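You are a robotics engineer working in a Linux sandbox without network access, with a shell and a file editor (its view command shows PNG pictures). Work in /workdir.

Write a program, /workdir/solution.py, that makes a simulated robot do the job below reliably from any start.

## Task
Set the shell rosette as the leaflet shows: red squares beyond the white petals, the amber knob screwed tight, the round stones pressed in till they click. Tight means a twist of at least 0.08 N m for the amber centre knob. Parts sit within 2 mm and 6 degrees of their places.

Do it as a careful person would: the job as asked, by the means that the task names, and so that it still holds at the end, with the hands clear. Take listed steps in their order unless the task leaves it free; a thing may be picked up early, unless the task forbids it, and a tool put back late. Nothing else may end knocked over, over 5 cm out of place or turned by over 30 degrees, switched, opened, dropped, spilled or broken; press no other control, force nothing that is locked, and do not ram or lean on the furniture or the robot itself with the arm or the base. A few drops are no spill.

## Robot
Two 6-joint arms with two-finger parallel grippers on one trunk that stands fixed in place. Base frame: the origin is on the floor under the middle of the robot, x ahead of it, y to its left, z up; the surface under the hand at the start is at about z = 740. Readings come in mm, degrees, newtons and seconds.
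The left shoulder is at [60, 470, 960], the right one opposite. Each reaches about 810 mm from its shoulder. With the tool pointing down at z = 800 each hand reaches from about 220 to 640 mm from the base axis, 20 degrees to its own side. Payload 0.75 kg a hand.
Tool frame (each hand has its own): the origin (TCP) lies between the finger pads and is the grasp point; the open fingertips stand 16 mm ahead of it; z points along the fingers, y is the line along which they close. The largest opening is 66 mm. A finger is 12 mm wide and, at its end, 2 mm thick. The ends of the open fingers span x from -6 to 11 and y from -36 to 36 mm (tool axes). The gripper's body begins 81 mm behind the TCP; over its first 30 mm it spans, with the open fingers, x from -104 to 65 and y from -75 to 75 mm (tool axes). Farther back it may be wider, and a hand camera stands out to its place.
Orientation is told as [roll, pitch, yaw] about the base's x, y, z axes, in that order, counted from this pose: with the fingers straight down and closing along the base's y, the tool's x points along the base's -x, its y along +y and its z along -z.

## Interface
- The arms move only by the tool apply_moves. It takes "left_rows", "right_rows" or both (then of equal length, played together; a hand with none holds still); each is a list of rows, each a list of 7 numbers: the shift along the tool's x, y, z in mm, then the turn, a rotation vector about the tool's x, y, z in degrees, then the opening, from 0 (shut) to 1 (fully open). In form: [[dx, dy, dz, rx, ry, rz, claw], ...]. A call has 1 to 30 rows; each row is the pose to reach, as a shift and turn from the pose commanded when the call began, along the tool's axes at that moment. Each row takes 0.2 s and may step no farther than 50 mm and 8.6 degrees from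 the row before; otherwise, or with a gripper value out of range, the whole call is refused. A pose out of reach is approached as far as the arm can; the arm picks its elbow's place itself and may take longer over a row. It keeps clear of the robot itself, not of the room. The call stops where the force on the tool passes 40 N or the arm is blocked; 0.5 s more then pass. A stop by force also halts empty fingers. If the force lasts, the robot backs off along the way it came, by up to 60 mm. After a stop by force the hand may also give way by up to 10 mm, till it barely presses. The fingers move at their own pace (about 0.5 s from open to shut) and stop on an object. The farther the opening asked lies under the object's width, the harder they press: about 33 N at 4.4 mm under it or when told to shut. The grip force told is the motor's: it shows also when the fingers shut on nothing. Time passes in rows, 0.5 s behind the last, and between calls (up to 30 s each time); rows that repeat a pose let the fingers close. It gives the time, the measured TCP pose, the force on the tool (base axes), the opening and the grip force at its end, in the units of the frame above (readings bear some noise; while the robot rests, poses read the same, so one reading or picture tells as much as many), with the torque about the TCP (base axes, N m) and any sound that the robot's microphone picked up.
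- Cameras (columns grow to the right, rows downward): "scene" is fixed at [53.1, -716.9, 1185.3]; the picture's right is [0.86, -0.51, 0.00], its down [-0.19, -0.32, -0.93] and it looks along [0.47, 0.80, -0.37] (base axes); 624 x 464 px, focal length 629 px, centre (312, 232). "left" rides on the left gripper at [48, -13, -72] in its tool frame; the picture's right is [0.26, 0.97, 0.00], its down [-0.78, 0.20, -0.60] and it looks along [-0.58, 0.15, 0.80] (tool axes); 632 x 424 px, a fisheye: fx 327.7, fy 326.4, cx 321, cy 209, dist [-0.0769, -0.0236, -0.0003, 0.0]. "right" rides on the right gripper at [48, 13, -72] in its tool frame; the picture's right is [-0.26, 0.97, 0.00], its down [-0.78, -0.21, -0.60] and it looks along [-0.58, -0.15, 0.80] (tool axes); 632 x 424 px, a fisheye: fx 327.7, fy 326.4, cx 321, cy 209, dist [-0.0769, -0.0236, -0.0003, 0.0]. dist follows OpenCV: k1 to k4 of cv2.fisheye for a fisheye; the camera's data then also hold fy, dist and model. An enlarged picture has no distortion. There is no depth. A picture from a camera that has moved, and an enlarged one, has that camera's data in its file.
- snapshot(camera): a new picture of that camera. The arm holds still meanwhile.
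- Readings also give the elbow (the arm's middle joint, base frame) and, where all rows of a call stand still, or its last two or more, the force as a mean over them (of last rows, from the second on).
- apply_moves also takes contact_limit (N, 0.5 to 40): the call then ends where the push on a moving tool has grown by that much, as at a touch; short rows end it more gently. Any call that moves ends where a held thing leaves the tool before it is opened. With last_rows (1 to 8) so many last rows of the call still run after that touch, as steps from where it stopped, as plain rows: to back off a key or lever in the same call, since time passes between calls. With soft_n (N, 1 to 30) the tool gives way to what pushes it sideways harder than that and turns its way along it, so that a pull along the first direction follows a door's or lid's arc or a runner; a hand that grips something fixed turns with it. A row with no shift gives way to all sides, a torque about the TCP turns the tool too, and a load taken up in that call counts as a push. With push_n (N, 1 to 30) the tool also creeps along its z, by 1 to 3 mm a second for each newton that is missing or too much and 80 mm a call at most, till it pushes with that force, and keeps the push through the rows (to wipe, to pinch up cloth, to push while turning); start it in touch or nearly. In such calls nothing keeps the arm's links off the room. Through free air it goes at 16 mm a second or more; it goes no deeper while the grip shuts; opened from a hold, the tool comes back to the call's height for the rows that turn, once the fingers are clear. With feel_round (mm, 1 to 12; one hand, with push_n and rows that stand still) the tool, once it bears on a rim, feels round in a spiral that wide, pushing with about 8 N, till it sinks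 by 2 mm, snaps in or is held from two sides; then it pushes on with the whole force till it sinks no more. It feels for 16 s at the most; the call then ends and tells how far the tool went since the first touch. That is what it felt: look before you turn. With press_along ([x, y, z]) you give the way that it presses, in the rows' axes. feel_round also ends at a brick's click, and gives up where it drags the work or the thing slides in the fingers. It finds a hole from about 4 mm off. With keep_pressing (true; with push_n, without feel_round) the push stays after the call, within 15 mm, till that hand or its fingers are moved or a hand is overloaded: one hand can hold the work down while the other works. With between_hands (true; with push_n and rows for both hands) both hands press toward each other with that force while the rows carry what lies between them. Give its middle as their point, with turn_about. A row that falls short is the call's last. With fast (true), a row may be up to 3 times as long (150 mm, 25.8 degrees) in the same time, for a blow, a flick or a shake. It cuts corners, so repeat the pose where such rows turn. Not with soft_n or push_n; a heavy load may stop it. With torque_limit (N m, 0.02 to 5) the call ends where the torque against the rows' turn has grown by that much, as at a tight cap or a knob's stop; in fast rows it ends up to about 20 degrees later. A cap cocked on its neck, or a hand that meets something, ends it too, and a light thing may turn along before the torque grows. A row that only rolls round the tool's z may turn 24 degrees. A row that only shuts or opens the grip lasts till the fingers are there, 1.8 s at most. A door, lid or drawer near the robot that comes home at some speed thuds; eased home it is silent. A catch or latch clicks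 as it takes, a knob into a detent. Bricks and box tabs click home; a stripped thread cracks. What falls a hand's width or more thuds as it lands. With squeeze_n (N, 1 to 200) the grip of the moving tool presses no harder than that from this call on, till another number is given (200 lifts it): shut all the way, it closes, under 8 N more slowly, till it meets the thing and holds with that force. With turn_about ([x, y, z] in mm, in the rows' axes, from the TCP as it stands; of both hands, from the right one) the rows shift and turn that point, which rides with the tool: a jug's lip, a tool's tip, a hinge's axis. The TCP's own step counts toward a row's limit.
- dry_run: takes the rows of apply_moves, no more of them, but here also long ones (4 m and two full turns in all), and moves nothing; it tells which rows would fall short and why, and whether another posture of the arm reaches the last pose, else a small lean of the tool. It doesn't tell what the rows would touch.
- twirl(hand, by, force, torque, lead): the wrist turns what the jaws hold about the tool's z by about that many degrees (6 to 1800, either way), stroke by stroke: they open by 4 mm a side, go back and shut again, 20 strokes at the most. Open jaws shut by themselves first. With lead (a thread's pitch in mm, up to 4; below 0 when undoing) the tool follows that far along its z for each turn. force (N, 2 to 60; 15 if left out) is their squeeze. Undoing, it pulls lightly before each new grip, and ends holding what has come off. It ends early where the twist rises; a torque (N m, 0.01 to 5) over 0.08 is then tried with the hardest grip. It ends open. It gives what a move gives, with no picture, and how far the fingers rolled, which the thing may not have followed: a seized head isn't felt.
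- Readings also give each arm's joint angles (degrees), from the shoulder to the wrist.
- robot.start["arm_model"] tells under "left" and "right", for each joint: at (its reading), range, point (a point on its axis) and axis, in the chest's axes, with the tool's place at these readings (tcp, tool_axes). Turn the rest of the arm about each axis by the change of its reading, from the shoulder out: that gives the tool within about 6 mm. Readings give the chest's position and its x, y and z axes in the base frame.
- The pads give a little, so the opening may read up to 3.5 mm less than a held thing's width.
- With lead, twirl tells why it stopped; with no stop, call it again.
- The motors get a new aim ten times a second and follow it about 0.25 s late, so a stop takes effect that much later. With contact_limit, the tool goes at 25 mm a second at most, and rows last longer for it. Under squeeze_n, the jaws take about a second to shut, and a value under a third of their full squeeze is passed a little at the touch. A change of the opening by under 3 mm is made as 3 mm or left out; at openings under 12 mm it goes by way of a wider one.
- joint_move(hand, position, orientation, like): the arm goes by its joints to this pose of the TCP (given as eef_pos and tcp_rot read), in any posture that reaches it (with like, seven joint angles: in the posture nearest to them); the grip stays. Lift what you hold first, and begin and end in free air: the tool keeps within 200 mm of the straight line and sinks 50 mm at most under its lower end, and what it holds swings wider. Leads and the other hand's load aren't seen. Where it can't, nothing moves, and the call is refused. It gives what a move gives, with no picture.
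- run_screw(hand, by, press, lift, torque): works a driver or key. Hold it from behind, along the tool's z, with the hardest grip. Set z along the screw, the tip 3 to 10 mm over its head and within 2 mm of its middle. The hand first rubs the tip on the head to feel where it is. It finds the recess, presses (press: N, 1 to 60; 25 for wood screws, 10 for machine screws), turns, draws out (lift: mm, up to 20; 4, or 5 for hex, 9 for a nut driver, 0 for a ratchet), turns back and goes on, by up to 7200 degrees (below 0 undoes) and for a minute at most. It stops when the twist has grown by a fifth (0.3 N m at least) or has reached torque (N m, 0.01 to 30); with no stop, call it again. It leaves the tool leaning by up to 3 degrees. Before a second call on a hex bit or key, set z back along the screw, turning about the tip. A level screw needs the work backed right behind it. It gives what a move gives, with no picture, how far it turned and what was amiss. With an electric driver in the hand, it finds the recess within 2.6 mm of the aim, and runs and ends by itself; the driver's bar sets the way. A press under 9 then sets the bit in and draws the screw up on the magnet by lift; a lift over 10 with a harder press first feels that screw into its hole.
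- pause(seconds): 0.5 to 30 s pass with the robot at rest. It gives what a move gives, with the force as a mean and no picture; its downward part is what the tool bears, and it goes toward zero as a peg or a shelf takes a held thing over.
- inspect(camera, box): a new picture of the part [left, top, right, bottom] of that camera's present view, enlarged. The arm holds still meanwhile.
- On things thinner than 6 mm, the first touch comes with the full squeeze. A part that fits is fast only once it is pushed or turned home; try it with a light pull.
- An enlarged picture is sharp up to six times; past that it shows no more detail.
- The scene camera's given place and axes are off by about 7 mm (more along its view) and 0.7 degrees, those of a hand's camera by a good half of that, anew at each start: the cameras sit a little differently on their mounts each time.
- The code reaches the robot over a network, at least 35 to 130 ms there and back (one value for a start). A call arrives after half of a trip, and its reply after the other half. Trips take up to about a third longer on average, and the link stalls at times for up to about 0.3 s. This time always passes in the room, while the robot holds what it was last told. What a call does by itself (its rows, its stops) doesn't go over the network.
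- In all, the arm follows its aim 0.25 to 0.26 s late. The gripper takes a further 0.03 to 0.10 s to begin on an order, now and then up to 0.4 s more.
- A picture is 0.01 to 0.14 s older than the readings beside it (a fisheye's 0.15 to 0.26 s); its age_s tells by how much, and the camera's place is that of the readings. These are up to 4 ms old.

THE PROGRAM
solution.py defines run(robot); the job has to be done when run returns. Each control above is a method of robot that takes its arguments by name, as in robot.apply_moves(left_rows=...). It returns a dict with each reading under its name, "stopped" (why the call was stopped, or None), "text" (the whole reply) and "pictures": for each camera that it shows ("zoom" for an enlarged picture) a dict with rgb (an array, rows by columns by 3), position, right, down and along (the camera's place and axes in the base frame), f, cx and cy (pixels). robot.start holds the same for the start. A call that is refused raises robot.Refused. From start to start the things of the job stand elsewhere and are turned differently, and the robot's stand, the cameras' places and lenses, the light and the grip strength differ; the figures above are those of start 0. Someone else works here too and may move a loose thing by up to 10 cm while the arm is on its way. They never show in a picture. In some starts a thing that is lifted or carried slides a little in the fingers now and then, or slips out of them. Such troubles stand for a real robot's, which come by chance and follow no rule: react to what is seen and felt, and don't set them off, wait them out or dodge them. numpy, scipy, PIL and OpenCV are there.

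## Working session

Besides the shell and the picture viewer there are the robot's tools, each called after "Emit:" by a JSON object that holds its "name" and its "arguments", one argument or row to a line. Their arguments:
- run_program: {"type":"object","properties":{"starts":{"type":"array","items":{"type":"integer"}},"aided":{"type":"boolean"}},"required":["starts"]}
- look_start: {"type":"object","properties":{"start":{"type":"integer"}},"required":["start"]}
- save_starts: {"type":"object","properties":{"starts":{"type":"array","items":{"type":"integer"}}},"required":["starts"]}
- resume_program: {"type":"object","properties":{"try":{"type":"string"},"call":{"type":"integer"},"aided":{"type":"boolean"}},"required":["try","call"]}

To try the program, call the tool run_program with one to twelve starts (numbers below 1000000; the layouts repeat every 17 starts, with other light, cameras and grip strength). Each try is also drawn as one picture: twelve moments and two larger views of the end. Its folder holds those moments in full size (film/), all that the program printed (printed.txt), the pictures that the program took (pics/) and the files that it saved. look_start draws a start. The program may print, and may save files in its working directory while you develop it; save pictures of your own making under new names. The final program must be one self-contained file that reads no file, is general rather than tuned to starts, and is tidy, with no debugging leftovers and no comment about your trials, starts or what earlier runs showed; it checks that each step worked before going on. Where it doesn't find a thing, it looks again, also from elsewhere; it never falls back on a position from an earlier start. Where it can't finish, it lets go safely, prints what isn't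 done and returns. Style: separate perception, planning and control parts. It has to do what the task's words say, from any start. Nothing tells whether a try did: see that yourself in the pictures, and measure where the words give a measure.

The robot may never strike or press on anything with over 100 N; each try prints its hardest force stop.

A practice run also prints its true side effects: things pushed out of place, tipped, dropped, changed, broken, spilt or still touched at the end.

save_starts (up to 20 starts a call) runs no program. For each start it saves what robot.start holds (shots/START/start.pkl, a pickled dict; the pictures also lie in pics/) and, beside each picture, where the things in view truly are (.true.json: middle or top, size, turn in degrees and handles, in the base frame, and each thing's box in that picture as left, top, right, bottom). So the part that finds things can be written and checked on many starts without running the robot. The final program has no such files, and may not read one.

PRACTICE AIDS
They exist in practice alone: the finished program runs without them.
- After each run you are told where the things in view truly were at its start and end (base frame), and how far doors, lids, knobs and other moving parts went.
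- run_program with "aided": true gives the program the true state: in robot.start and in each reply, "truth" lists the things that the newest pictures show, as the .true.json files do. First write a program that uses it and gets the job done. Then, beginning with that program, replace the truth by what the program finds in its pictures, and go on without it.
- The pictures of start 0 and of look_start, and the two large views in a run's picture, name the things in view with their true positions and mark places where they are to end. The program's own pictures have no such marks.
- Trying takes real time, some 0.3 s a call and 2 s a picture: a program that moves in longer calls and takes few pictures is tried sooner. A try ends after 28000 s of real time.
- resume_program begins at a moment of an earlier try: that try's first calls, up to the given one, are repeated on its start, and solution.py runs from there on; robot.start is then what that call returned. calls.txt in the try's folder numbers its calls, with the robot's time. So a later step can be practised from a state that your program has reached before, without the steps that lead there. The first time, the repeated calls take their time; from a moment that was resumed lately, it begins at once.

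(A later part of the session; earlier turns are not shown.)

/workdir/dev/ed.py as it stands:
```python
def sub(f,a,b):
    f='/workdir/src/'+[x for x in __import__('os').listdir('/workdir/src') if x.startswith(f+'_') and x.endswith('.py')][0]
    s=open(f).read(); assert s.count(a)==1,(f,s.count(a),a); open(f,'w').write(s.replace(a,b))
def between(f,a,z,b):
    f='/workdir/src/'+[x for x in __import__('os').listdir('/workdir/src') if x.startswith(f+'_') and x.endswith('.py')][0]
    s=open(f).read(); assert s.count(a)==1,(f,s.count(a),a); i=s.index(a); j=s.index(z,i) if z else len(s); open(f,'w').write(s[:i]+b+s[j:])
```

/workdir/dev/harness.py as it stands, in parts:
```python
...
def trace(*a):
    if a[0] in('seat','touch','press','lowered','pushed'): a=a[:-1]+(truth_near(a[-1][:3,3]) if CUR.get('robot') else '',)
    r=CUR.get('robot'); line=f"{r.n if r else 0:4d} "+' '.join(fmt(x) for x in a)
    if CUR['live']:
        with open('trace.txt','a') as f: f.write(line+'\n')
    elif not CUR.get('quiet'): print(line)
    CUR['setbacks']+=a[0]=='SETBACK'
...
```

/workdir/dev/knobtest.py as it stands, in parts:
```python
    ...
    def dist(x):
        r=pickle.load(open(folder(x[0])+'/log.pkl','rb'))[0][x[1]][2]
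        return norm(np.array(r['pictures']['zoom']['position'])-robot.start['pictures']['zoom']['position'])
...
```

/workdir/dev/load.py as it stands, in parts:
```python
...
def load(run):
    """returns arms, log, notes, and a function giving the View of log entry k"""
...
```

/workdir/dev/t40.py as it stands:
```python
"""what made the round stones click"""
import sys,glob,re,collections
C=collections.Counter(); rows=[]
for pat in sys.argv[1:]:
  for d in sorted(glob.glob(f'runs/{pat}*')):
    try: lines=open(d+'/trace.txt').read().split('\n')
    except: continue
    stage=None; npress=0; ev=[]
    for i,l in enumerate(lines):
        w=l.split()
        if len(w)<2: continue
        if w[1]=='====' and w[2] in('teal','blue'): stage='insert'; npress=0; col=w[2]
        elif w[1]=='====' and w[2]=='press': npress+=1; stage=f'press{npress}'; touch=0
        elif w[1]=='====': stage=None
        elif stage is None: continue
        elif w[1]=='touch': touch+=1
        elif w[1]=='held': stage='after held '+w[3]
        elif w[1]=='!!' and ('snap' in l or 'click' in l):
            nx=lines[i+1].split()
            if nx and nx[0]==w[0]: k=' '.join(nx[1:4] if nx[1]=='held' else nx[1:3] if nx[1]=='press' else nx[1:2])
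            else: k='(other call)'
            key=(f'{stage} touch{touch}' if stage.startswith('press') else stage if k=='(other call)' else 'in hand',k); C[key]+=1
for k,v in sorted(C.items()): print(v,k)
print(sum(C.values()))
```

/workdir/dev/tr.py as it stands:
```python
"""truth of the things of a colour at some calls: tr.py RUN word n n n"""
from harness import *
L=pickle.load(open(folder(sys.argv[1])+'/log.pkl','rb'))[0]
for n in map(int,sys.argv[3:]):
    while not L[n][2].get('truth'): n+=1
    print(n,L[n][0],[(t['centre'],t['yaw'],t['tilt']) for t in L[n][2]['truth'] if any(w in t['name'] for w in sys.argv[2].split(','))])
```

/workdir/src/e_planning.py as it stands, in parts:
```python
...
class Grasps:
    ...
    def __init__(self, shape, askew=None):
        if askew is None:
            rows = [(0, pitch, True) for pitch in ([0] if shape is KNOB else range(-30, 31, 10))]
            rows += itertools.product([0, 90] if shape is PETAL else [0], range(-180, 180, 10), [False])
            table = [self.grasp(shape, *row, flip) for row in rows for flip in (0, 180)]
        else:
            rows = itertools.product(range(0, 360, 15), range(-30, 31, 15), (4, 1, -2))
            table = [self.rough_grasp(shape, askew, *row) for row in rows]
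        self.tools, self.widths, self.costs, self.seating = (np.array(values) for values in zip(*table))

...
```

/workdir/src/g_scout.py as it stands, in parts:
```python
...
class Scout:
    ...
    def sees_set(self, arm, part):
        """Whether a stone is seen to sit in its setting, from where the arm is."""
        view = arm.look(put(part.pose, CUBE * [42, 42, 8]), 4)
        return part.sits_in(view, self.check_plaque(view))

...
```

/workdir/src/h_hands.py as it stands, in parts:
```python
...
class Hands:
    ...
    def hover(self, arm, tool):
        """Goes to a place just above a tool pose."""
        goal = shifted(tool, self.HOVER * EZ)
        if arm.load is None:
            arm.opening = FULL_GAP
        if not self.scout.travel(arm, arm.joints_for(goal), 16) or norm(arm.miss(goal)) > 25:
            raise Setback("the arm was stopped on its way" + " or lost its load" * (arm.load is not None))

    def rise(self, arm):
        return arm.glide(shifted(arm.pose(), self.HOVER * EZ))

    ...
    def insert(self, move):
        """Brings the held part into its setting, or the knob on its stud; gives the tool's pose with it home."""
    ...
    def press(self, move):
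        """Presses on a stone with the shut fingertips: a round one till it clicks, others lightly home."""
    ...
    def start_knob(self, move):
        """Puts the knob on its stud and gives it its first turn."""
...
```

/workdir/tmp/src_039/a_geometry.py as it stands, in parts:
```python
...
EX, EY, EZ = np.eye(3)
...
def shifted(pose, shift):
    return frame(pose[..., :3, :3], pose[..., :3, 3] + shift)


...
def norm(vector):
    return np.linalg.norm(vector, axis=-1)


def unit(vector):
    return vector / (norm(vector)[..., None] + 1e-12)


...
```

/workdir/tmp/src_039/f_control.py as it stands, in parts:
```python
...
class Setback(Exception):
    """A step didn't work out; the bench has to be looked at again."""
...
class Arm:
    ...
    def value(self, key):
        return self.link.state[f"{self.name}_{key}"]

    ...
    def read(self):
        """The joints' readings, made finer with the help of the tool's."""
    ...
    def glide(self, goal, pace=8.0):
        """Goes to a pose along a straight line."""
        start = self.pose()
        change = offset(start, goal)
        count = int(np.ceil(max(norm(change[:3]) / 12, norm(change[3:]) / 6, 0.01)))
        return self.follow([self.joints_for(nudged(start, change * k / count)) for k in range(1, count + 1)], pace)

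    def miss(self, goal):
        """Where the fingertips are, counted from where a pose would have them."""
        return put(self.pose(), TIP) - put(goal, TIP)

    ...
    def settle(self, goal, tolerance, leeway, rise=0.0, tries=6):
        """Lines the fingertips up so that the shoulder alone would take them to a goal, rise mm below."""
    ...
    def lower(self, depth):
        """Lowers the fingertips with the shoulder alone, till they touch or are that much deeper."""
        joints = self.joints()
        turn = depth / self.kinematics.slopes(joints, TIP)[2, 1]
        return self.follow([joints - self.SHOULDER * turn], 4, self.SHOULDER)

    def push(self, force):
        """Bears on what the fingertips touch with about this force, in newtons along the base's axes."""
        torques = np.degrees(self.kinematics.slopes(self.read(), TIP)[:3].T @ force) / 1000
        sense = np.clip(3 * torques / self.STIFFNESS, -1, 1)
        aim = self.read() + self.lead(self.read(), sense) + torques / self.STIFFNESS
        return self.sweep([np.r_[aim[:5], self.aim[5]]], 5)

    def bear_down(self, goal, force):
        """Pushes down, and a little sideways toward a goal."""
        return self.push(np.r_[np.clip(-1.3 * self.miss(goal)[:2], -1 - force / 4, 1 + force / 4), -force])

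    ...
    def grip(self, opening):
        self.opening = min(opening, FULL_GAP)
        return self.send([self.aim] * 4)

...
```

```bash
cd /workdir && cat > /tmp/q.py <<'E'
import sys; sys.path.insert(0,'/workdir/dev')
from harness import *
globals().update({k:v for k,v in M.items() if not k.startswith('__')})
s=pickle.load(open('runs/040_start84/ck/start.pkl','rb')); print(s['arm_model']['left']['range'])
for d in sorted(glob.glob('runs/0[234]*')):
    try: lines=open(d+'/trace.txt').read().split('\n')
    except: continue
    L=None
    for i,l in enumerate(lines):
        if 'held thing left' in l:
            n=int(l.split()[0]); L=L or pickle.load(open(d+'/log.pkl','rb'))[0]
            hand='left' if 'left hand' in l else 'right'
            col=next(x.split()[2] for x in lines[i::-1] if '====' in x and 'press' not in x)
            plan=next(x for x in lines[i::-1] if ' plan ' in x or 'drag' in x)
            nxt=next((x for x in lines[i:i+40] if f'stock {col}' in x),'')
            R=L[n][2]; 
            try: p=np.array([float(v) for v in nxt.split('[')[1].split(']')[0].split()]); dist=(p-R[hand+'_eef_pos'])
            except Exception: dist=None
            print(d[5:],n,col,l.split('stopped')[1][:10],np.round(R[hand+'_eef_pos']),plan.split()[4:7],None if dist is None else dist.round())
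E
python3 /tmp/q.py
```

```text
[[-175.0, 175.0], [-104.0, 70.0], [0.0, 0.0], [2.0, 178.0], [-175.0, 175.0], [-105.0, 126.0], [-175.0, 175.0]]Traceback (most recent call last):
  File "/tmp/q.py", line 13, in <module>
    col=next(x.split()[2] for x in lines[i::-1] if '====' in x and 'press' not in x)
StopIteration
```

```bash
cd /workdir && sed -i "s/col=next(x.split()\[2\] for x in lines\[i::-1\] if '====' in x and 'press' not in x)/col=next((x.split()[2] for x in lines[i::-1] if '====' in x and 'press' not in x),'?')/; s/plan=next(x for x in lines\[i::-1\] if ' plan ' in x or 'drag' in x)/plan=next((x for x in lines[i::-1] if ' plan ' in x or 'drag' in x),'')/" /tmp/q.py; python3 /tmp/q.py
```

```text
[[-175.0, 175.0], [-104.0, 70.0], [0.0, 0.0], [2.0, 178.0], [-175.0, 175.0], [-105.0, 126.0], [-175.0, 175.0]]Traceback (most recent call last):
  File "/tmp/q.py", line 16, in <module>
    R=L[n][2];
      ~^^^
IndexError: list index out of range
```

```bash
cd /workdir && sed -i "s#runs/0\[234\]\*#runs/0[34]*#; s/            R=L\[n\]\[2\]; /            if not isinstance(L,dict) or n not in L: continue\n            R=L[n][2]/" /tmp/q.py; python3 /tmp/q.py
```

```text
[[-175.0, 175.0], [-104.0, 70.0], [0.0, 0.0], [2.0, 178.0], [-175.0, 175.0], [-105.0, 126.0], [-175.0, 175.0]]
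036_start41 101 pink  in row 8  [509. 190. 796.] ['tilt', '0.01', '0.00'] [-11.   6. -38.]
036_start41 441 pink  in row 1  [516. 248. 803.] ['tilt', '0.01', '0.00'] [-54.  52. -45.]
036_start43 921 teal  in row 6  [482.  91. 877.] ['tilt', '10.00', '10.00'] [ 23. -76. -97.]
038_start59 369 white  in row 7  [569. 350. 797.] ['tilt', '10.05', '10.00'] [-22.  13. -39.]
039_start64 281 white  in row 6  [480. 233. 817.] ['tilt', '0.00', '0.00'] [ 56.  50. -60.]
039_start69 494 pink  in row 7  [362. 185. 796.] ['tilt', '0.01', '0.00'] [  8.  -4. -39.]
039_start74 103 amber  in row 9  [298. -32. 795.] ['tilt', '2.07', '20.00'] [-12. -17. -31.]
040_start77 430 pink  in row 5  [529. 160. 819.] ['tilt', '0.00', '0.00'] [ 16.  17. -61.]
040_start82 129 amber  in row 4  [ 355. -103.  798.] ['tilt', '0.05', '0.00'] [ -6. -33. -34.]
040_start84 484 pink  in row 1  [633. 136. 801.] ['tilt', '30.01', '30.00'] [ 96.  11. -43.]
```

```bash
cd /workdir && cat > /tmp/e.py <<'E'
import sys; sys.path.insert(0,'/workdir/dev')
from ed import *
sub('e','rows = itertools.product(range(0, 360, 15), range(-30, 31, 15), (4, 1, -2))','rows = itertools.product(range(0, 360, 15), range(-45, 46, 15), (4, 1, -2))')
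E
python3 /tmp/e.py; python3 dev/t40.py 040; for r in 81 83 72; do n=$(grep -E "SETBACK.*(sit in|get down|go home)" runs/040_start$r/trace.txt | head -1 | awk '{print $1}'); echo "--- $r $n"; awk -v n=$n '$1>=n-32 && $1<=n+22' runs/040_start$r/trace.txt | grep -v "plaque \[\|sync\| settled" | cut -c1-130; done; grep -c snap runs/040_start82/trace.txt; python3 dev/tr.py 040_start82 teal 955
```

```text
4 ('after held 13', '(other call)')
1 ('after held 8', '(other call)')
7 ('in hand', 'held press 13')
15 ('in hand', 'held press 8')
1 ('press1 touch1', '(other call)')
19 ('press1 touch1', 'press 10')
14 ('press1 touch1', 'press 16')
4 ('press1 touch1', 'press 21')
1 ('press1 touch2', 'press 10')
1 ('press1 touch2', 'press 16')
1 ('press2 touch2', 'press 16')
68
--- 81 324
 296 touch [-0.5 0.7 0.4] 2.50 TRUE z 777 tilt 0
 297 press 5 [-0.2 0.3 0.0] 14.60 TRUE z 777 tilt 1
 299 ==== white [444.4 353.8 757.7] 0 2
 301 measure white 1 0.87 0.26 [441.8 350.8 744.1] [-0.3 -0.0 1.0] 17.78
 303 measure white 2 0.87 0.30 [442.2 350.1 744.3] [-0.3 -0.0 1.0] 17.87
 303 plan left True tilt 7.90 10.00
 305 pick refit [-0.3 0.6 0.0 0.0 -0.0 -0.1] 0.96
 308 shut 20.70 22.70 [0.5 -0.0 1.1]
 311 in hand [-0.1 0.1 -0.4 0.1 -0.2 -0.2] 0.85
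 311 as held [-47.8 50.3 63.0 1.6 76.9 8.0] [0.0] -0.00 1.20
 318 unsettled [1.7 -1.1 0.0] 3.33
 319 lowered [1.0 -1.6 2.4] 7.80 TRUE z 780 tilt 6
 322 ==== press left 0.00
 324 seat white [1.3 -1.8 2.0 -0.7 -0.2 1.1] 0.55 TRUE z 780 tilt 9
 324 SETBACK the white petal doesn't sit in its setting
 326 ==== white [406.3 94.2 776.7] 1 2
 328 measure white 1 0.88 0.33 [406.9 92.6 773.9] [-0.2 0.0 1.0] 9.06
 331 measure white 2 0.81 0.33 [407.3 92.0 773.3] [-0.2 0.0 1.0] 9.50
 331 plan left True tilt 1.08 10.00
 334 pick refit [0.2 0.4 -0.1 0.0 0.0 -0.3] 0.84
 339 shut 20.70 22.70 [-0.0 0.0 -1.0]
 342 in hand [-0.2 -0.0 -0.7 -0.0 0.4 0.1] 0.90
 342 as held [-47.4 50.0 63.9 0.7 75.9 8.0] [0.0] -0.72 -1.06
 345 lowered [-0.1 0.1 1.6] 5.50 TRUE z 779 tilt 1
--- 83 587
 556 lowered [0.4 0.2 2.4] 7.40 TRUE z 779 tilt 13
 557 held press 8 [0.4 -0.1 2.2] 10.90
 558 held press 13 [0.2 -0.5 2.0] 12.60
 561 ==== press right 2.50
 563 seat teal [0.0 0.2 0.8 -0.2 0.0 -0.2] 0.68 TRUE z 779 tilt 0
 571 unsettled [1.2 2.1 0.0] 2.79
 572 touch [2.6 4.2 0.9] 1.20 TRUE z 779 tilt 0
 573 press 10 [0.8 1.8 0.4] 13.20 TRUE z 778 tilt 1
 574 !! snap 
 574 press 16 [1.0 1.1 -0.8] 18.20 TRUE z 777 tilt 0
 576 ==== teal [319.1 -90.2 757.7] 0 3
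 578 measure teal 1 0.92 0.40 [317.0 -91.1 749.7] [0.0 0.0 1.0] 0.00
 578 plan right True tilt 10.00 10.00
 580 pick refit [0.4 -0.1 0.2 -0.0 0.0 -0.1] 0.92
 587 unsettled [0.5 1.7 0.0] 3.16
 587 SETBACK the fingers don't get down round their aim
 595 ==== teal [264.6 -57.3 757.7] 0 3
 600 measure teal 1 0.85 0.31 [263.4 -58.3 739.8] [0.0 0.0 1.0] 0.02
 600 plan right True tilt 9.98 10.00
 602 pick refit [-0.8 0.1 0.4 0.0 0.0 0.1] 0.98
 605 shut 19.20 20.90 [1.4 1.6 1.6]
 608 in hand [-1.0 0.0 0.2 -0.0 -0.0 0.0] 0.83
 608 as held [49.7 51.8 59.1 -0.4 59.1 1.1] [0.1] -0.19 2.01
--- 72 583
 551 held press 8 [0.1 0.3 1.6] 11.50
 552 held press 13 [-0.0 0.6 1.3] 15.40
 555 ==== press right 7.50
 560 seat teal [0.2 0.1 1.1 -0.3 -0.0 -0.1] 0.84 TRUE z 779 tilt 0
 564 touch [0.8 0.5 0.5] 3.00 TRUE z 779 tilt 0
 565 press 10 [0.4 -0.1 0.1] 14.10 TRUE z 778 tilt 4
 566 press 16 [-0.7 -1.4 -0.5] 18.90 TRUE z 778 tilt 5
 567 press 21 [-0.8 -1.4 -0.7] 24.30 TRUE z 778 tilt 5
 571 touch [0.1 -0.1 0.1] 4.30 TRUE z 778 tilt 5
 572 press 10 [-0.9 -1.5 -0.3] 12.10 TRUE z 778 tilt 5
 573 press 16 [-0.9 -1.5 -0.5] 17.90 TRUE z 778 tilt 5
 574 press 21 [-0.9 -1.5 -0.7] 22.20 TRUE z 778 tilt 6
 578 touch [1.3 -0.0 0.7] 3.90 TRUE z 778 tilt 5
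 579 press 10 [0.5 -0.1 0.4] 13.50 TRUE z 778 tilt 5
 580 press 16 [-1.1 -1.6 -0.3] 19.50 TRUE z 778 tilt 5
 581 press 21 [-1.1 -1.6 -0.5] 26.10 TRUE z 778 tilt 5
 583 SETBACK the teal round stone doesn't go home
 588 ==== press right 7.50
 593 seat teal [-0.1 -0.2 0.7 0.1 -0.1 -0.3] 0.79 TRUE z 778 tilt 5
 597 touch [0.5 -0.1 0.4] 2.90 TRUE z 778 tilt 5
 598 press 10 [0.3 -0.2 -0.0] 13.40 TRUE z 778 tilt 5
 599 press 16 [-0.2 -0.5 -0.5] 20.40 TRUE z 778 tilt 5
 600 press 21 [-0.4 -0.6 -0.7] 20.50 TRUE z 778 tilt 6
6
955 inspect [([535.0, 6.0, 777.0], -137.0, 0), ([468.0, 43.0, 778.0], 5.0, 0), ([534.0, 158.0, 777.0], 48.0, 0)]
```

```bash
cd /workdir && grep -n "def unit" -A3 src/a_geometry.py && cat > /tmp/e.py <<'E'
import sys; sys.path.insert(0,'/workdir/dev')
from ed import *
between('h','    def press(self, move):','    def start_knob(','''    def press(self, move):
        """Presses on a stone with the shut fingertips: a round one till it clicks, others lightly home.

        A stone that is pressed off its middle tips and takes the fingertips along; they next aim against that.
        """
        arm, part = move.arm, move.part
        self.hover(arm, part.pose @ move.grasp)
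        part.presses += 1
        if not self.scout.sees_set(arm, part) and part.presses == 1:
            part.seat, part.pose = None, None
            raise Setback(f"{part} doesn't sit in its setting")
        clicks, snaps, highest = arm.link.clicks, part.shape is ROUND, 0
        tool = shifted(part.pose @ move.grasp, 1.5 * self.DITHER[part.presses % len(self.DITHER)])
        arm.grip(0)
        for _ in range(3):
            arm.glide(shifted(tool, 7 * EZ))
            arm.settle(tool, 1.0, 3.5, rise=6)
            arm.lower(arm.miss(tool)[2] + 1)
            touch = arm.miss(tool)
            trace("touch", arm.miss(tool), arm.value("ft_force")[2], tool)
            for force in (10, 16, 21) if snaps else (5,):
                free = arm.bear_down(tool, force)
                trace("press", force, arm.miss(tool), arm.value("ft_force")[2], tool)
                home = arm.link.clicks > clicks if snaps else arm.miss(tool)[2] < 1.8
                if home or not free or norm(arm.miss(tool)[:2]) > 5:
                    break
            highest, slide = max(highest, touch[2]), (arm.miss(tool) - touch) * [1, 1, 0]
            arm.push(0 * EZ)
            if home:
                break
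            tool = shifted(tool, -1.8 * unit(slide))
        self.rise(arm)
        part.fast = arm.link.clicks > clicks if snaps else home
        if not part.fast:
            if part.presses > 1 + snaps or highest > 3.6:
                part.seat, part.pose = None, None
            raise Setback(f"{part} doesn't go home")

''')
E
python3 /tmp/e.py; python3 -c "
import sys; sys.path.insert(0,'dev'); import harness"
```

```text
75:def unit(vector):
76-    return vector / (norm(vector)[..., None] + 1e-12)
77-
78-
```

Emit:
{"name": "run_program", "arguments": {
  "starts": [72,85,86,87,88,89,90,91,92,93,94,95],
  "aided": true
}}

```text
start 72: the program ran to its end; ended at 1673 s after 824 calls; force stops 0; side effects: none; picture: runs/041_start72/film.png
truly, at the start (base frame, mm): round plaque middle [483.0, 21.0, 764.0], turned -17.0 degrees; white shell petal middle [467.0, 342.0, 757.0], turned 103.0 degrees; red square stone middle [421.0, -241.0, 757.0], turned -74.0 degrees; pink shell petal middle [403.0, 218.0, 757.0], turned -12.0 degrees; blue square stone middle [368.0, -164.0, 757.0], turned 39.0 degrees; white shell petal middle [406.0, 293.0, 757.0], turned 8.0 degrees; red square stone middle [348.0, -202.0, 757.0], turned 118.0 degrees; pink shell petal middle [575.0, 249.0, 757.0], turned 94.0 degrees; blue square stone middle [489.0, -159.0, 757.0], turned 177.0 degrees; white shell petal middle [555.0, 317.0, 757.0], turned -132.0 degrees; red square stone middle [559.0, -258.0, 757.0], turned -31.0 degrees; pink shell petal middle [471.0, 196.0, 757.0], turned 176.0 degrees; blue square stone middle [427.0, -153.0, 757.0], turned 55.0 degrees; teal round stone middle [330.0, 245.0, 757.0], turned -6.0 degrees; teal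 round stone middle [304.0, 170.0, 757.0], turned -119.0 degrees; teal round stone middle [314.0, 113.0, 757.0], turned -51.0 degrees
truly, at the end (base frame, mm): round plaque middle [484.0, 20.0, 764.0], turned -22.0 degrees; white shell petal middle [468.0, -19.0, 777.0], turned -112.0 degrees; red square stone middle [434.0, 85.0, 777.0], turned -7.0 degrees; pink shell petal middle [500.0, 60.0, 777.0], turned 68.0 degrees; blue square stone middle [534.0, -45.0, 777.0], turned 83.0 degrees; white shell petal middle [458.0, 54.0, 777.0], turned 128.0 degrees; red square stone middle [453.0, -55.0, 777.0], turned 113.0 degrees; pink shell petal middle [510.0, -13.0, 777.0], turned -52.0 degrees; blue square stone middle [515.0, 96.0, 777.0], turned -157.0 degrees; white shell petal middle [527.0, 26.0, 777.0], turned 8.0 degrees; red square stone middle [565.0, 31.0, 777.0], turned -37.0 degrees; pink shell petal middle [442.0, 15.0, 777.0], turned -172.0 degrees; blue square stone middle [403.0, 9.0, 777.0], turned 53.0 degrees; teal round stone middle [495.0, -55.0, 777.0], turned -169.0 degrees; teal round stone middle [424.0, -26.0, 777.0], turned -127.0 degrees; teal round stone middle [474.0, 96.0, 777.0], turned -50.0 degrees
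Setback: the pink petal isn't where it was seen.
The rosette is set.
real 1268

start 85: the program ran to its end; ended at 1633 s after 837 calls; force stops 0; side effects: none; picture: runs/041_start85/film.png
truly, at the start (base frame, mm): round plaque middle [480.0, 35.0, 764.0], turned -90.0 degrees; white shell petal middle [447.0, 304.0, 757.0], turned 28.0 degrees; red square stone middle [499.0, -203.0, 757.0], turned 157.0 degrees; pink shell petal middle [375.0, 183.0, 757.0], turned 178.0 degrees; blue square stone middle [390.0, -97.0, 757.0], turned -70.0 degrees; white shell petal middle [358.0, 279.0, 757.0], turned -176.0 degrees; red square stone middle [383.0, -266.0, 757.0], turned -121.0 degrees; pink shell petal middle [551.0, 190.0, 757.0], turned -59.0 degrees; blue square stone middle [553.0, -134.0, 757.0], turned -77.0 degrees; white shell petal middle [581.0, 250.0, 757.0], turned 47.0 degrees; red square stone middle [516.0, -313.0, 747.0], turned -7.0 degrees; pink shell petal middle [434.0, 211.0, 757.0], turned -24.0 degrees; blue square stone middle [462.0, -115.0, 757.0], turned 70.0 degrees; teal round stone middle [324.0, 237.0, 757.0], turned -94.0 degrees; teal round stone middle [321.0, 150.0, 757.0], turned -90.0 degrees; teal round stone middle [289.0, 108.0, 757.0], turned 10.0 degrees
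truly, at the end (base frame, mm): round plaque middle [483.0, 38.0, 764.0], turned -88.0 degrees; white shell petal middle [525.0, 40.0, 777.0], turned 3.0 degrees; red square stone middle [444.0, -35.0, 777.0], turned 107.0 degrees; pink shell petal middle [440.0, 36.0, 777.0], turned -177.0 degrees; blue square stone middle [520.0, 111.0, 777.0], turned 107.0 degrees; white shell petal middle [463.0, 0.0, 777.0], turned -118.0 degrees; red square stone middle [439.0, 107.0, 777.0], turned -13.0 degrees; pink shell petal middle [506.0, 2.0, 777.0], turned -58.0 degrees; blue square stone middle [526.0, -32.0, 777.0], turned -13.0 degrees; white shell petal middle [460.0, 74.0, 777.0], turned 123.0 degrees; red square stone middle [564.0, 41.0, 777.0], turned 47.0 degrees; pink shell petal middle [503.0, 76.0, 777.0], turned 62.0 degrees; blue square stone middle [401.0, 34.0, 777.0], turned 47.0 degrees; teal round stone middle [419.0, -3.0, 777.0], turned -117.0 degrees; teal round stone middle [416.0, 73.0, 777.0], turned -84.0 degrees; teal round stone middle [480.0, 114.0, 777.0], turned 27.0 degrees
The rosette is set.
real 1258

start 86: the program ran to its end; ended at 1821 s after 920 calls; force stops 0; side effects: none; picture: runs/041_start86/film.png
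truly, at the start (base frame, mm): round plaque middle [530.0, -23.0, 764.0], turned -90.0 degrees; white shell petal middle [515.0, 232.0, 757.0], turned 5.0 degrees; red square stone middle [505.0, -245.0, 757.0], turned 140.0 degrees; pink shell petal middle [455.0, 139.0, 757.0], turned -115.0 degrees; blue square stone middle [468.0, -226.0, 757.0], turned 101.0 degrees; white shell petal middle [440.0, 232.0, 757.0], turned 10.0 degrees; red square stone middle [435.0, -360.0, 747.0], turned 162.0 degrees; pink shell petal middle [621.0, 124.0, 757.0], turned -30.0 degrees; blue square stone middle [584.0, -181.0, 757.0], turned 90.0 degrees; white shell petal middle [594.0, 205.0, 757.0], turned -29.0 degrees; red square stone middle [614.0, -296.0, 757.0], turned 45.0 degrees; pink shell petal middle [515.0, 157.0, 757.0], turned 175.0 degrees; blue square stone middle [510.0, -203.0, 757.0], turned -91.0 degrees; teal round stone middle [393.0, 104.0, 757.0], turned 167.0 degrees; teal round stone middle [300.0, 66.0, 747.0], turned -107.0 degrees; teal round stone middle [314.0, 23.0, 750.0], turned 87.0 degrees
truly, at the end (base frame, mm): round plaque middle [529.0, -19.0, 764.0], turned -95.0 degrees; white shell petal middle [572.0, -23.0, 777.0], turned -5.0 degrees; red square stone middle [482.0, -87.0, 777.0], turned 100.0 degrees; pink shell petal middle [554.0, 16.0, 777.0], turned 55.0 degrees; blue square stone middle [563.0, -94.0, 777.0], turned 160.0 degrees; white shell petal middle [505.0, -54.0, 777.0], turned -126.0 degrees; red square stone middle [495.0, 55.0, 777.0], turned 160.0 degrees; pink shell petal middle [547.0, -58.0, 777.0], turned -65.0 degrees; blue square stone middle [448.0, -12.0, 777.0], turned 130.0 degrees; white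 shell petal middle [512.0, 20.0, 777.0], turned 115.0 degrees; red square stone middle [611.0, -27.0, 777.0], turned 40.0 degrees; pink shell petal middle [487.0, -15.0, 777.0], turned 175.0 degrees; blue square stone middle [576.0, 48.0, 777.0], turned -170.0 degrees; teal round stone middle [536.0, 56.0, 777.0], turned 143.0 degrees; teal round stone middle [592.0, -63.0, 777.0], turned 42.0 degrees; teal round stone middle [598.0, 13.0, 777.0], turned 82.0 degrees
The rosette is set.
real 1359

start 87: the program ran to its end; ended at 1760 s after 907 calls; force stops 0; side effects: none; picture: runs/041_start87/film.png
truly, at the start (base frame, mm): round plaque middle [556.0, -1.0, 764.0], turned -96.0 degrees; white shell petal middle [514.0, 261.0, 757.0], turned 43.0 degrees; red square stone middle [530.0, -224.0, 757.0], turned -68.0 degrees; pink shell petal middle [443.0, 192.0, 757.0], turned 26.0 degrees; blue square stone middle [459.0, -204.0, 757.0], turned -87.0 degrees; white shell petal middle [410.0, 271.0, 757.0], turned 69.0 degrees; red square stone middle [406.0, -276.0, 757.0], turned 113.0 degrees; pink shell petal middle [610.0, 243.0, 757.0], turned 163.0 degrees; blue square stone middle [568.0, -179.0, 757.0], turned -44.0 degrees; white shell petal middle [609.0, 326.0, 757.0], turned 86.0 degrees; red square stone middle [587.0, -275.0, 757.0], turned 87.0 degrees; pink shell petal middle [515.0, 207.0, 757.0], turned 175.0 degrees; blue square stone middle [505.0, -183.0, 757.0], turned 34.0 degrees; teal round stone middle [386.0, 184.0, 757.0], turned -163.0 degrees; teal round stone middle [312.0, 152.0, 750.0], turned 97.0 degrees; teal round stone middle [387.0, 135.0, 757.0], turned 63.0 degrees
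truly, at the end (base frame, mm): round plaque middle [554.0, -5.0, 764.0], turned -97.0 degrees; white shell petal middle [529.0, -39.0, 777.0], turned -127.0 degrees; red square stone middle [505.0, -70.0, 777.0], turned -82.0 degrees; pink shell petal middle [580.0, 30.0, 777.0], turned 53.0 degrees; blue square stone middle [586.0, -80.0, 777.0], turned -22.0 degrees; white shell petal middle [537.0, 35.0, 777.0], turned 113.0 degrees; red square stone middle [522.0, 71.0, 777.0], turned 158.0 degrees; pink shell petal middle [571.0, -44.0, 777.0], turned -66.0 degrees; blue square stone middle [603.0, 61.0, 777.0], turned -82.0 degrees; white shell petal middle [597.0, -10.0, 777.0], turned -7.0 degrees; red square stone middle [636.0, -15.0, 777.0], turned 128.0 degrees; pink shell petal middle [512.0, 0.0, 777.0], turned 173.0 degrees; blue square stone middle [473.0, 5.0, 777.0], turned 38.0 degrees; teal round stone middle [564.0, 71.0, 777.0], turned -152.0 degrees; teal round stone middle [615.0, -50.0, 777.0], turned -65.0 degrees; teal round stone middle [545.0, -80.0, 777.0], turned 60.0 degrees
The rosette is set.
real 1314

start 88: the program ran to its end; ended at 1811 s after 928 calls; force stops 0; side effects: none; picture: runs/041_start88/film.png
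truly, at the start (base frame, mm): round plaque middle [556.0, 55.0, 764.0], turned 180.0 degrees; white shell petal middle [477.0, 358.0, 757.0], turned 13.0 degrees; red square stone middle [484.0, -204.0, 757.0], turned -130.0 degrees; pink shell petal middle [417.0, 272.0, 757.0], turned 171.0 degrees; blue square stone middle [404.0, -96.0, 757.0], turned 124.0 degrees; white shell petal middle [439.0, 313.0, 757.0], turned 9.0 degrees; red square stone middle [419.0, -246.0, 757.0], turned -125.0 degrees; pink shell petal middle [591.0, 277.0, 757.0], turned 96.0 degrees; blue square stone middle [600.0, -99.0, 757.0], turned -160.0 degrees; white shell petal middle [564.0, 370.0, 756.0], turned 112.0 degrees; red square stone middle [531.0, -245.0, 757.0], turned -13.0 degrees; pink shell petal middle [524.0, 262.0, 757.0], turned 168.0 degrees; blue square stone middle [451.0, -113.0, 757.0], turned 178.0 degrees; teal round stone middle [355.0, 168.0, 757.0], turned 179.0 degrees; teal round stone middle [332.0, 116.0, 757.0], turned 166.0 degrees; teal round stone middle [388.0, 96.0, 757.0], turned 133.0 degrees
truly, at the end (base frame, mm): round plaque middle [557.0, 52.0, 764.0], turned -173.0 degrees; white shell petal middle [551.0, 94.0, 777.0], turned 98.0 degrees; red square stone middle [492.0, 2.0, 777.0], turned -98.0 degrees; pink shell petal middle [591.0, 78.0, 777.0], turned 37.0 degrees; blue square stone middle [567.0, -30.0, 777.0], turned 142.0 degrees; white shell petal middle [523.0, 26.0, 777.0], turned -143.0 degrees; red square stone middle [633.0, 20.0, 777.0], turned -158.0 degrees; pink shell petal middle [562.0, 9.0, 777.0], turned -82.0 degrees; blue square stone middle [481.0, 83.0, 777.0], turned -157.0 degrees; white shell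 petal middle [596.0, 35.0, 777.0], turned -23.0 degrees; red square stone middle [546.0, 133.0, 777.0], turned 52.0 degrees; pink shell petal middle [517.0, 68.0, 777.0], turned 158.0 degrees; blue square stone middle [622.0, 101.0, 777.0], turned -7.0 degrees; teal round stone middle [511.0, 112.0, 777.0], turned -163.0 degrees; teal round stone middle [586.0, 122.0, 777.0], turned -157.0 degrees; teal round stone middle [482.0, 42.0, 777.0], turned 98.0 degrees
Setback: the arm was stopped on its way or lost its load.
The rosette is set.
real 1353

start 89: the program ran to its end; ended at 1685 s after 835 calls; force stops 0; side effects: none; picture: runs/041_start89/film.png
truly, at the start (base frame, mm): round plaque middle [483.0, 20.0, 764.0], turned -17.0 degrees; white shell petal middle [468.0, 342.0, 757.0], turned 103.0 degrees; red square stone middle [421.0, -242.0, 757.0], turned -74.0 degrees; pink shell petal middle [403.0, 218.0, 757.0], turned -12.0 degrees; blue square stone middle [368.0, -164.0, 757.0], turned 39.0 degrees; white shell petal middle [406.0, 293.0, 757.0], turned 8.0 degrees; red square stone middle [348.0, -202.0, 757.0], turned 118.0 degrees; pink shell petal middle [575.0, 248.0, 757.0], turned 94.0 degrees; blue square stone middle [489.0, -159.0, 757.0], turned 177.0 degrees; white shell petal middle [555.0, 317.0, 757.0], turned -132.0 degrees; red square stone middle [559.0, -258.0, 757.0], turned -31.0 degrees; pink shell petal middle [471.0, 196.0, 757.0], turned 176.0 degrees; blue square stone middle [427.0, -153.0, 757.0], turned 55.0 degrees; teal round stone middle [330.0, 245.0, 757.0], turned -6.0 degrees; teal round stone middle [304.0, 170.0, 757.0], turned -119.0 degrees; teal round stone middle [315.0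, 113.0, 757.0], turned -51.0 degrees
truly, at the end (base frame, mm): round plaque middle [481.0, 16.0, 764.0], turned -17.0 degrees; white shell petal middle [469.0, -24.0, 777.0], turned -107.0 degrees; red square stone middle [425.0, 76.0, 777.0], turned -2.0 degrees; pink shell petal middle [493.0, 57.0, 777.0], turned 74.0 degrees; blue square stone middle [537.0, -44.0, 777.0], turned 88.0 degrees; white shell petal middle [452.0, 48.0, 777.0], turned 133.0 degrees; red square stone middle [458.0, -62.0, 777.0], turned 118.0 degrees; pink shell petal middle [440.0, 7.0, 777.0], turned -167.0 degrees; blue square stone middle [505.0, 95.0, 777.0], turned -152.0 degrees; white shell petal middle [523.0, 26.0, 777.0], turned 14.0 degrees; red square stone middle [561.0, 35.0, 777.0], turned -32.0 degrees; pink shell petal middle [511.0, -15.0, 777.0], turned -47.0 degrees; blue square stone middle [402.0, -2.0, 777.0], turned 58.0 degrees; teal round stone middle [499.0, -58.0, 777.0], turned -167.0 degrees; teal round stone middle [426.0, -36.0, 777.0], turned -117.0 degrees; teal round stone middle [464.0, 90.0, 777.0], turned -56.0 degrees
The rosette is set.
real 1271

start 90: the program ran to its end; ended at 1675 s after 848 calls; force stops 0; side effects: none; picture: runs/041_start90/film.png
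truly, at the start (base frame, mm): round plaque middle [480.0, 127.0, 764.0], turned -90.0 degrees; white shell petal middle [455.0, 376.0, 757.0], turned 55.0 degrees; red square stone middle [519.0, -145.0, 757.0], turned 8.0 degrees; pink shell petal middle [359.0, 319.0, 757.0], turned -100.0 degrees; blue square stone middle [440.0, -74.0, 757.0], turned 56.0 degrees; white shell petal middle [360.0, 390.0, 757.0], turned 144.0 degrees; red square stone middle [399.0, -170.0, 757.0], turned -31.0 degrees; pink shell petal middle [552.0, 335.0, 757.0], turned -144.0 degrees; blue square stone middle [556.0, -65.0, 757.0], turned -150.0 degrees; white shell petal middle [613.0, 355.0, 747.0], turned 88.0 degrees; red square stone middle [555.0, -175.0, 757.0], turned 123.0 degrees; pink shell petal middle [465.0, 307.0, 757.0], turned 175.0 degrees; blue square stone middle [460.0, -26.0, 757.0], turned -28.0 degrees; teal round stone middle [265.0, 299.0, 747.0], turned 27.0 degrees; teal round stone middle [267.0, 217.0, 747.0], turned 124.0 degrees; teal round stone middle [269.0, 171.0, 752.0], turned 177.0 degrees
truly, at the end (base frame, mm): round plaque middle [483.0, 130.0, 764.0], turned -91.0 degrees; white shell petal middle [461.0, 94.0, 777.0], turned -121.0 degrees; red square stone middle [442.0, 201.0, 777.0], turned 74.0 degrees; pink shell petal middle [504.0, 167.0, 777.0], turned 59.0 degrees; blue square stone middle [401.0, 131.0, 777.0], turned 44.0 degrees; white shell petal middle [461.0, 168.0, 777.0], turned 120.0 degrees; red square stone middle [441.0, 60.0, 777.0], turned -76.0 degrees; pink shell petal middle [504.0, 93.0, 777.0], turned -61.0 degrees; blue square stone middle [522.0, 58.0, 777.0], turned -106.0 degrees; white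 shell petal middle [525.0, 130.0, 777.0], turned -1.0 degrees; red square stone middle [565.0, 129.0, 777.0], turned 134.0 degrees; pink shell petal middle [440.0, 131.0, 777.0], turned 179.0 degrees; blue square stone middle [524.0, 200.0, 777.0], turned -76.0 degrees; teal round stone middle [482.0, 54.0, 777.0], turned 104.0 degrees; teal round stone middle [418.0, 169.0, 777.0], turned 85.0 degrees; teal round stone middle [416.0, 93.0, 777.0], turned 29.0 degrees
The rosette is set.
real 1251

start 91: the program ran to its end; ended at 1823 s after 940 calls; force stops 0; side effects: none; picture: runs/041_start91/film.png
truly, at the start (base frame, mm): round plaque middle [480.0, 127.0, 764.0], turned -90.0 degrees; white shell petal middle [465.0, 382.0, 757.0], turned 5.0 degrees; red square stone middle [494.0, -122.0, 757.0], turned -157.0 degrees; pink shell petal middle [390.0, 307.0, 757.0], turned -10.0 degrees; blue square stone middle [390.0, -53.0, 757.0], turned -105.0 degrees; white shell petal middle [386.0, 413.0, 757.0], turned 152.0 degrees; red square stone middle [439.0, -197.0, 747.0], turned -4.0 degrees; pink shell petal middle [576.0, 311.0, 757.0], turned -104.0 degrees; blue square stone middle [513.0, -75.0, 757.0], turned -36.0 degrees; white shell petal middle [586.0, 364.0, 757.0], turned -3.0 degrees; red square stone middle [521.0, -169.0, 757.0], turned -44.0 degrees; pink shell petal middle [465.0, 307.0, 757.0], turned 175.0 degrees; blue square stone middle [467.0, -74.0, 757.0], turned 53.0 degrees; teal round stone middle [336.0, 296.0, 757.0], turned 73.0 degrees; teal round stone middle [282.0, 256.0, 757.0], turned -113.0 degrees; teal round stone middle [263.0, 166.0, 750.0], turned -90.0 degrees
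truly, at the end (base frame, mm): round plaque middle [481.0, 125.0, 764.0], turned -92.0 degrees; white shell petal middle [458.0, 89.0, 777.0], turned -122.0 degrees; red square stone middle [438.0, 56.0, 777.0], turned -167.0 degrees; pink shell petal middle [503.0, 162.0, 777.0], turned 58.0 degrees; blue square stone middle [519.0, 53.0, 777.0], turned -107.0 degrees; white shell petal middle [460.0, 163.0, 777.0], turned 119.0 degrees; red square stone middle [441.0, 197.0, 777.0], turned -17.0 degrees; pink shell petal middle [501.0, 88.0, 777.0], turned -61.0 degrees; blue square stone middle [399.0, 127.0, 777.0], turned -47.0 degrees; white shell petal middle [523.0, 124.0, 777.0], turned -2.0 degrees; red square stone middle [563.0, 122.0, 777.0], turned -47.0 degrees; pink shell petal middle [438.0, 127.0, 777.0], turned 178.0 degrees; blue square stone middle [524.0, 195.0, 777.0], turned -77.0 degrees; teal round stone middle [416.0, 165.0, 777.0], turned 59.0 degrees; teal round stone middle [414.0, 89.0, 777.0], turned -117.0 degrees; teal round stone middle [545.0, 85.0, 777.0], turned -126.0 degrees
Setback: the white petal isn't where it was seen.
Setback: the white petal slipped from the fingers.
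The rosette is set.
real 1375

start 92: the program ran to its end; ended at 1818 s after 909 calls; force stops 0; side effects: none; picture: runs/041_start92/film.png
truly, at the start (base frame, mm): round plaque middle [537.0, 49.0, 764.0], turned -87.0 degrees; white shell petal middle [488.0, 292.0, 757.0], turned 67.0 degrees; red square stone middle [488.0, -203.0, 757.0], turned -33.0 degrees; pink shell petal middle [421.0, 183.0, 757.0], turned -121.0 degrees; blue square stone middle [426.0, -158.0, 757.0], turned -58.0 degrees; white shell petal middle [429.0, 324.0, 757.0], turned 175.0 degrees; red square stone middle [453.0, -264.0, 757.0], turned 74.0 degrees; pink shell petal middle [633.0, 211.0, 757.0], turned -69.0 degrees; blue square stone middle [618.0, -172.0, 757.0], turned -59.0 degrees; white shell petal middle [618.0, 347.0, 757.0], turned -122.0 degrees; red square stone middle [617.0, -253.0, 757.0], turned 80.0 degrees; pink shell petal middle [512.0, 190.0, 757.0], turned 163.0 degrees; blue square stone middle [564.0, -171.0, 757.0], turned 20.0 degrees; teal round stone middle [369.0, 140.0, 757.0], turned -135.0 degrees; teal round stone middle [320.0, 112.0, 747.0], turned 93.0 degrees; teal round stone middle [374.0, 96.0, 757.0], turned -87.0 degrees
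truly, at the end (base frame, mm): round plaque middle [538.0, 50.0, 764.0], turned -91.0 degrees; white shell petal middle [517.0, 87.0, 777.0], turned 119.0 degrees; red square stone middle [620.0, 49.0, 777.0], turned 44.0 degrees; pink shell petal middle [560.0, 87.0, 777.0], turned 58.0 degrees; blue square stone middle [580.0, 120.0, 777.0], turned 104.0 degrees; white shell petal middle [516.0, 14.0, 777.0], turned -121.0 degrees; red square stone middle [496.0, -20.0, 777.0], turned 104.0 degrees; pink shell petal middle [559.0, 12.0, 777.0], turned -61.0 degrees; blue square stone middle [577.0, -22.0, 777.0], turned -16.0 degrees; white shell petal middle [581.0, 49.0, 777.0], turned -1.0 degrees; red square stone middle [498.0, 122.0, 777.0], turned 164.0 degrees; pink shell petal middle [495.0, 51.0, 777.0], turned 179.0 degrees; blue square stone middle [456.0, 51.0, 777.0], turned 44.0 degrees; teal round stone middle [539.0, 126.0, 777.0], turned -150.0 degrees; teal round stone middle [604.0, 87.0, 777.0], turned 56.0 degrees; teal round stone middle [471.0, 13.0, 777.0], turned -147.0 degrees
Setback: the red square doesn't lie as it was seen.
The rosette is set.
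real 1327

start 93: the program ran to its end; ended at 1017 s after 415 calls; force stops 0; side effects: ro boss on the floor; picture: runs/041_start93/film.png
truly, at the start (base frame, mm): round plaque middle [526.0, 67.0, 764.0], turned -85.0 degrees; white shell petal middle [482.0, 367.0, 757.0], turned -73.0 degrees; red square stone middle [567.0, -198.0, 757.0], turned 70.0 degrees; pink shell petal middle [420.0, 238.0, 757.0], turned -5.0 degrees; blue square stone middle [419.0, -157.0, 757.0], turned 109.0 degrees; white shell petal middle [363.0, 296.0, 757.0], turned -172.0 degrees; red square stone middle [478.0, -170.0, 757.0], turned 7.0 degrees; pink shell petal middle [641.0, 249.0, 751.0], turned 97.0 degrees; blue square stone middle [610.0, -86.0, 757.0], turned 149.0 degrees; white shell petal middle [543.0, 409.0, 747.0], turned 0.0 degrees; red square stone middle [610.0, -201.0, 757.0], turned 133.0 degrees; pink shell petal middle [491.0, 267.0, 757.0], turned 6.0 degrees; blue square stone middle [523.0, -114.0, 757.0], turned -86.0 degrees; teal round stone middle [331.0, 240.0, 757.0], turned 78.0 degrees; teal round stone middle [322.0, 192.0, 757.0], turned -2.0 degrees; teal round stone middle [362.0, 108.0, 757.0], turned -85.0 degrees
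truly, at the end (base frame, mm): round plaque middle [513.0, 32.0, 764.0], turned -84.0 degrees; white shell petal middle [482.0, 367.0, 757.0], turned -73.0 degrees; red square stone middle [567.0, -199.0, 757.0], turned 70.0 degrees; pink shell petal middle [421.0, 238.0, 757.0], turned -5.0 degrees; blue square stone middle [419.0, -157.0, 757.0], turned 109.0 degrees; white shell petal middle [363.0, 296.0, 757.0], turned -172.0 degrees; red square stone middle [478.0, -170.0, 757.0], turned 7.0 degrees; pink shell petal middle [641.0, 250.0, 751.0], turned 100.0 degrees; blue square stone middle [610.0, -86.0, 757.0], turned 149.0 degrees; white shell petal middle [543.0, 409.0, 747.0], turned 0.0 degrees; red square stone middle [610.0, -201.0, 757.0], turned 133.0 degrees; pink shell petal middle [491.0, 267.0, 757.0], turned 6.0 degrees; blue square stone middle [523.0, -114.0, 757.0], turned -86.0 degrees; teal round stone middle [331.0, 240.0, 757.0], turned 78.0 degrees; teal round stone middle [322.0, 192.0, 757.0], turned -2.0 degrees; teal round stone middle [362.0, 108.0, 757.0], turned -85.0 degrees
Setback: the amber knob slipped from the fingers.
Setback: the amber knob doesn't lie as it was seen.
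Setback: it isn't clear how the amber knob lies.
Setback: it isn't clear how the amber knob lies.
Setback: it isn't clear how the amber knob lies.
Setback: it isn't clear how the amber knob lies.
Setback: it isn't clear how the amber knob lies.
Setback: it isn't clear how the amber knob lies.
Setback: it isn't clear how the amber knob lies.
Setback: the next amber knob is nowhere to be seen.
Setback: the amber knob doesn't lie as it was seen.
enough
real 648

start 94: the program ran to its end; ended at 1758 s after 866 calls; force stops 0; side effects: none; picture: runs/041_start94/film.png
truly, at the start (base frame, mm): round plaque middle [487.0, 22.0, 764.0], turned -89.0 degrees; white shell petal middle [414.0, 357.0, 747.0], turned 15.0 degrees; red square stone middle [507.0, -184.0, 757.0], turned 124.0 degrees; pink shell petal middle [395.0, 200.0, 757.0], turned -9.0 degrees; blue square stone middle [365.0, -114.0, 757.0], turned 50.0 degrees; white shell petal middle [357.0, 260.0, 757.0], turned 31.0 degrees; red square stone middle [387.0, -167.0, 757.0], turned 172.0 degrees; pink shell petal middle [545.0, 202.0, 757.0], turned -1.0 degrees; blue square stone middle [567.0, -124.0, 757.0], turned 35.0 degrees; white shell petal middle [578.0, 269.0, 757.0], turned 124.0 degrees; red square stone middle [571.0, -260.0, 757.0], turned 164.0 degrees; pink shell petal middle [468.0, 183.0, 757.0], turned 142.0 degrees; blue square stone middle [504.0, -137.0, 757.0], turned 127.0 degrees; teal round stone middle [287.0, 172.0, 757.0], turned 143.0 degrees; teal round stone middle [320.0, 98.0, 757.0], turned 83.0 degrees; teal round stone middle [277.0, 35.0, 752.0], turned 31.0 degrees
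truly, at the end (base frame, mm): round plaque middle [488.0, 22.0, 764.0], turned -99.0 degrees; white shell petal middle [530.0, 16.0, 777.0], turned -9.0 degrees; red square stone middle [457.0, 98.0, 777.0], turned 156.0 degrees; pink shell petal middle [514.0, 56.0, 777.0], turned 52.0 degrees; blue square stone middle [538.0, 87.0, 777.0], turned 96.0 degrees; white shell petal middle [472.0, 62.0, 777.0], turned 112.0 degrees; red square stone middle [436.0, -42.0, 777.0], turned 96.0 degrees; pink shell petal middle [503.0, -17.0, 777.0], turned -69.0 degrees; blue square stone middle [517.0, -54.0, 777.0], turned 66.0 degrees; white shell petal middle [461.0, -11.0, 777.0], turned -129.0 degrees; red square stone middle [568.0, 10.0, 777.0], turned -144.0 degrees; pink shell petal middle [445.0, 28.0, 777.0], turned 172.0 degrees; blue square stone middle [407.0, 34.0, 777.0], turned 126.0 degrees; teal round stone middle [417.0, -5.0, 777.0], turned 127.0 degrees; teal round stone middle [499.0, 97.0, 777.0], turned 48.0 degrees; teal round stone middle [476.0, -53.0, 777.0], turned -173.0 degrees
The rosette is set.
real 1306

start 95: the program ran to its end; ended at 1689 s after 840 calls; force stops 0; side effects: none; picture: runs/041_start95/film.png
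truly, at the start (base frame, mm): round plaque middle [480.0, 77.0, 764.0], turned -90.0 degrees; white shell petal middle [455.0, 327.0, 757.0], turned -37.0 degrees; red square stone middle [476.0, -230.0, 757.0], turned -25.0 degrees; pink shell petal middle [394.0, 236.0, 757.0], turned -80.0 degrees; blue square stone middle [358.0, -97.0, 757.0], turned -94.0 degrees; white shell petal middle [389.0, 371.0, 757.0], turned 155.0 degrees; red square stone middle [414.0, -192.0, 757.0], turned -58.0 degrees; pink shell petal middle [558.0, 293.0, 757.0], turned -171.0 degrees; blue square stone middle [572.0, -62.0, 757.0], turned 45.0 degrees; white shell petal middle [531.0, 369.0, 757.0], turned -70.0 degrees; red square stone middle [583.0, -159.0, 757.0], turned 142.0 degrees; pink shell petal middle [465.0, 257.0, 757.0], turned 175.0 degrees; blue square stone middle [438.0, -61.0, 757.0], turned -65.0 degrees; teal round stone middle [326.0, 280.0, 757.0], turned 99.0 degrees; teal round stone middle [266.0, 192.0, 747.0], turned -17.0 degrees; teal round stone middle [286.0, 123.0, 757.0], turned 176.0 degrees
truly, at the end (base frame, mm): round plaque middle [478.0, 75.0, 764.0], turned -94.0 degrees; white shell petal middle [455.0, 40.0, 777.0], turned -124.0 degrees; red square stone middle [443.0, 149.0, 777.0], turned -19.0 degrees; pink shell petal middle [503.0, 110.0, 777.0], turned 56.0 degrees; blue square stone middle [524.0, 143.0, 777.0], turned -79.0 degrees; white shell petal middle [460.0, 114.0, 777.0], turned 116.0 degrees; red square stone middle [433.0, 8.0, 777.0], turned -79.0 degrees; pink shell petal middle [497.0, 37.0, 777.0], turned -64.0 degrees; blue square stone middle [514.0, 1.0, 777.0], turned 71.0 degrees; white shell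 petal middle [521.0, 72.0, 777.0], turned -5.0 degrees; red square stone middle [560.0, 69.0, 777.0], turned 131.0 degrees; pink shell petal middle [436.0, 79.0, 777.0], turned 175.0 degrees; blue square stone middle [397.0, 81.0, 777.0], turned -50.0 degrees; teal round stone middle [410.0, 42.0, 777.0], turned 88.0 degrees; teal round stone middle [473.0, 0.0, 777.0], turned 115.0 degrees; teal round stone middle [484.0, 151.0, 777.0], turned -167.0 degrees
Setback: the white petal doesn't lie as it was seen.
The rosette is set.
real 1263
```

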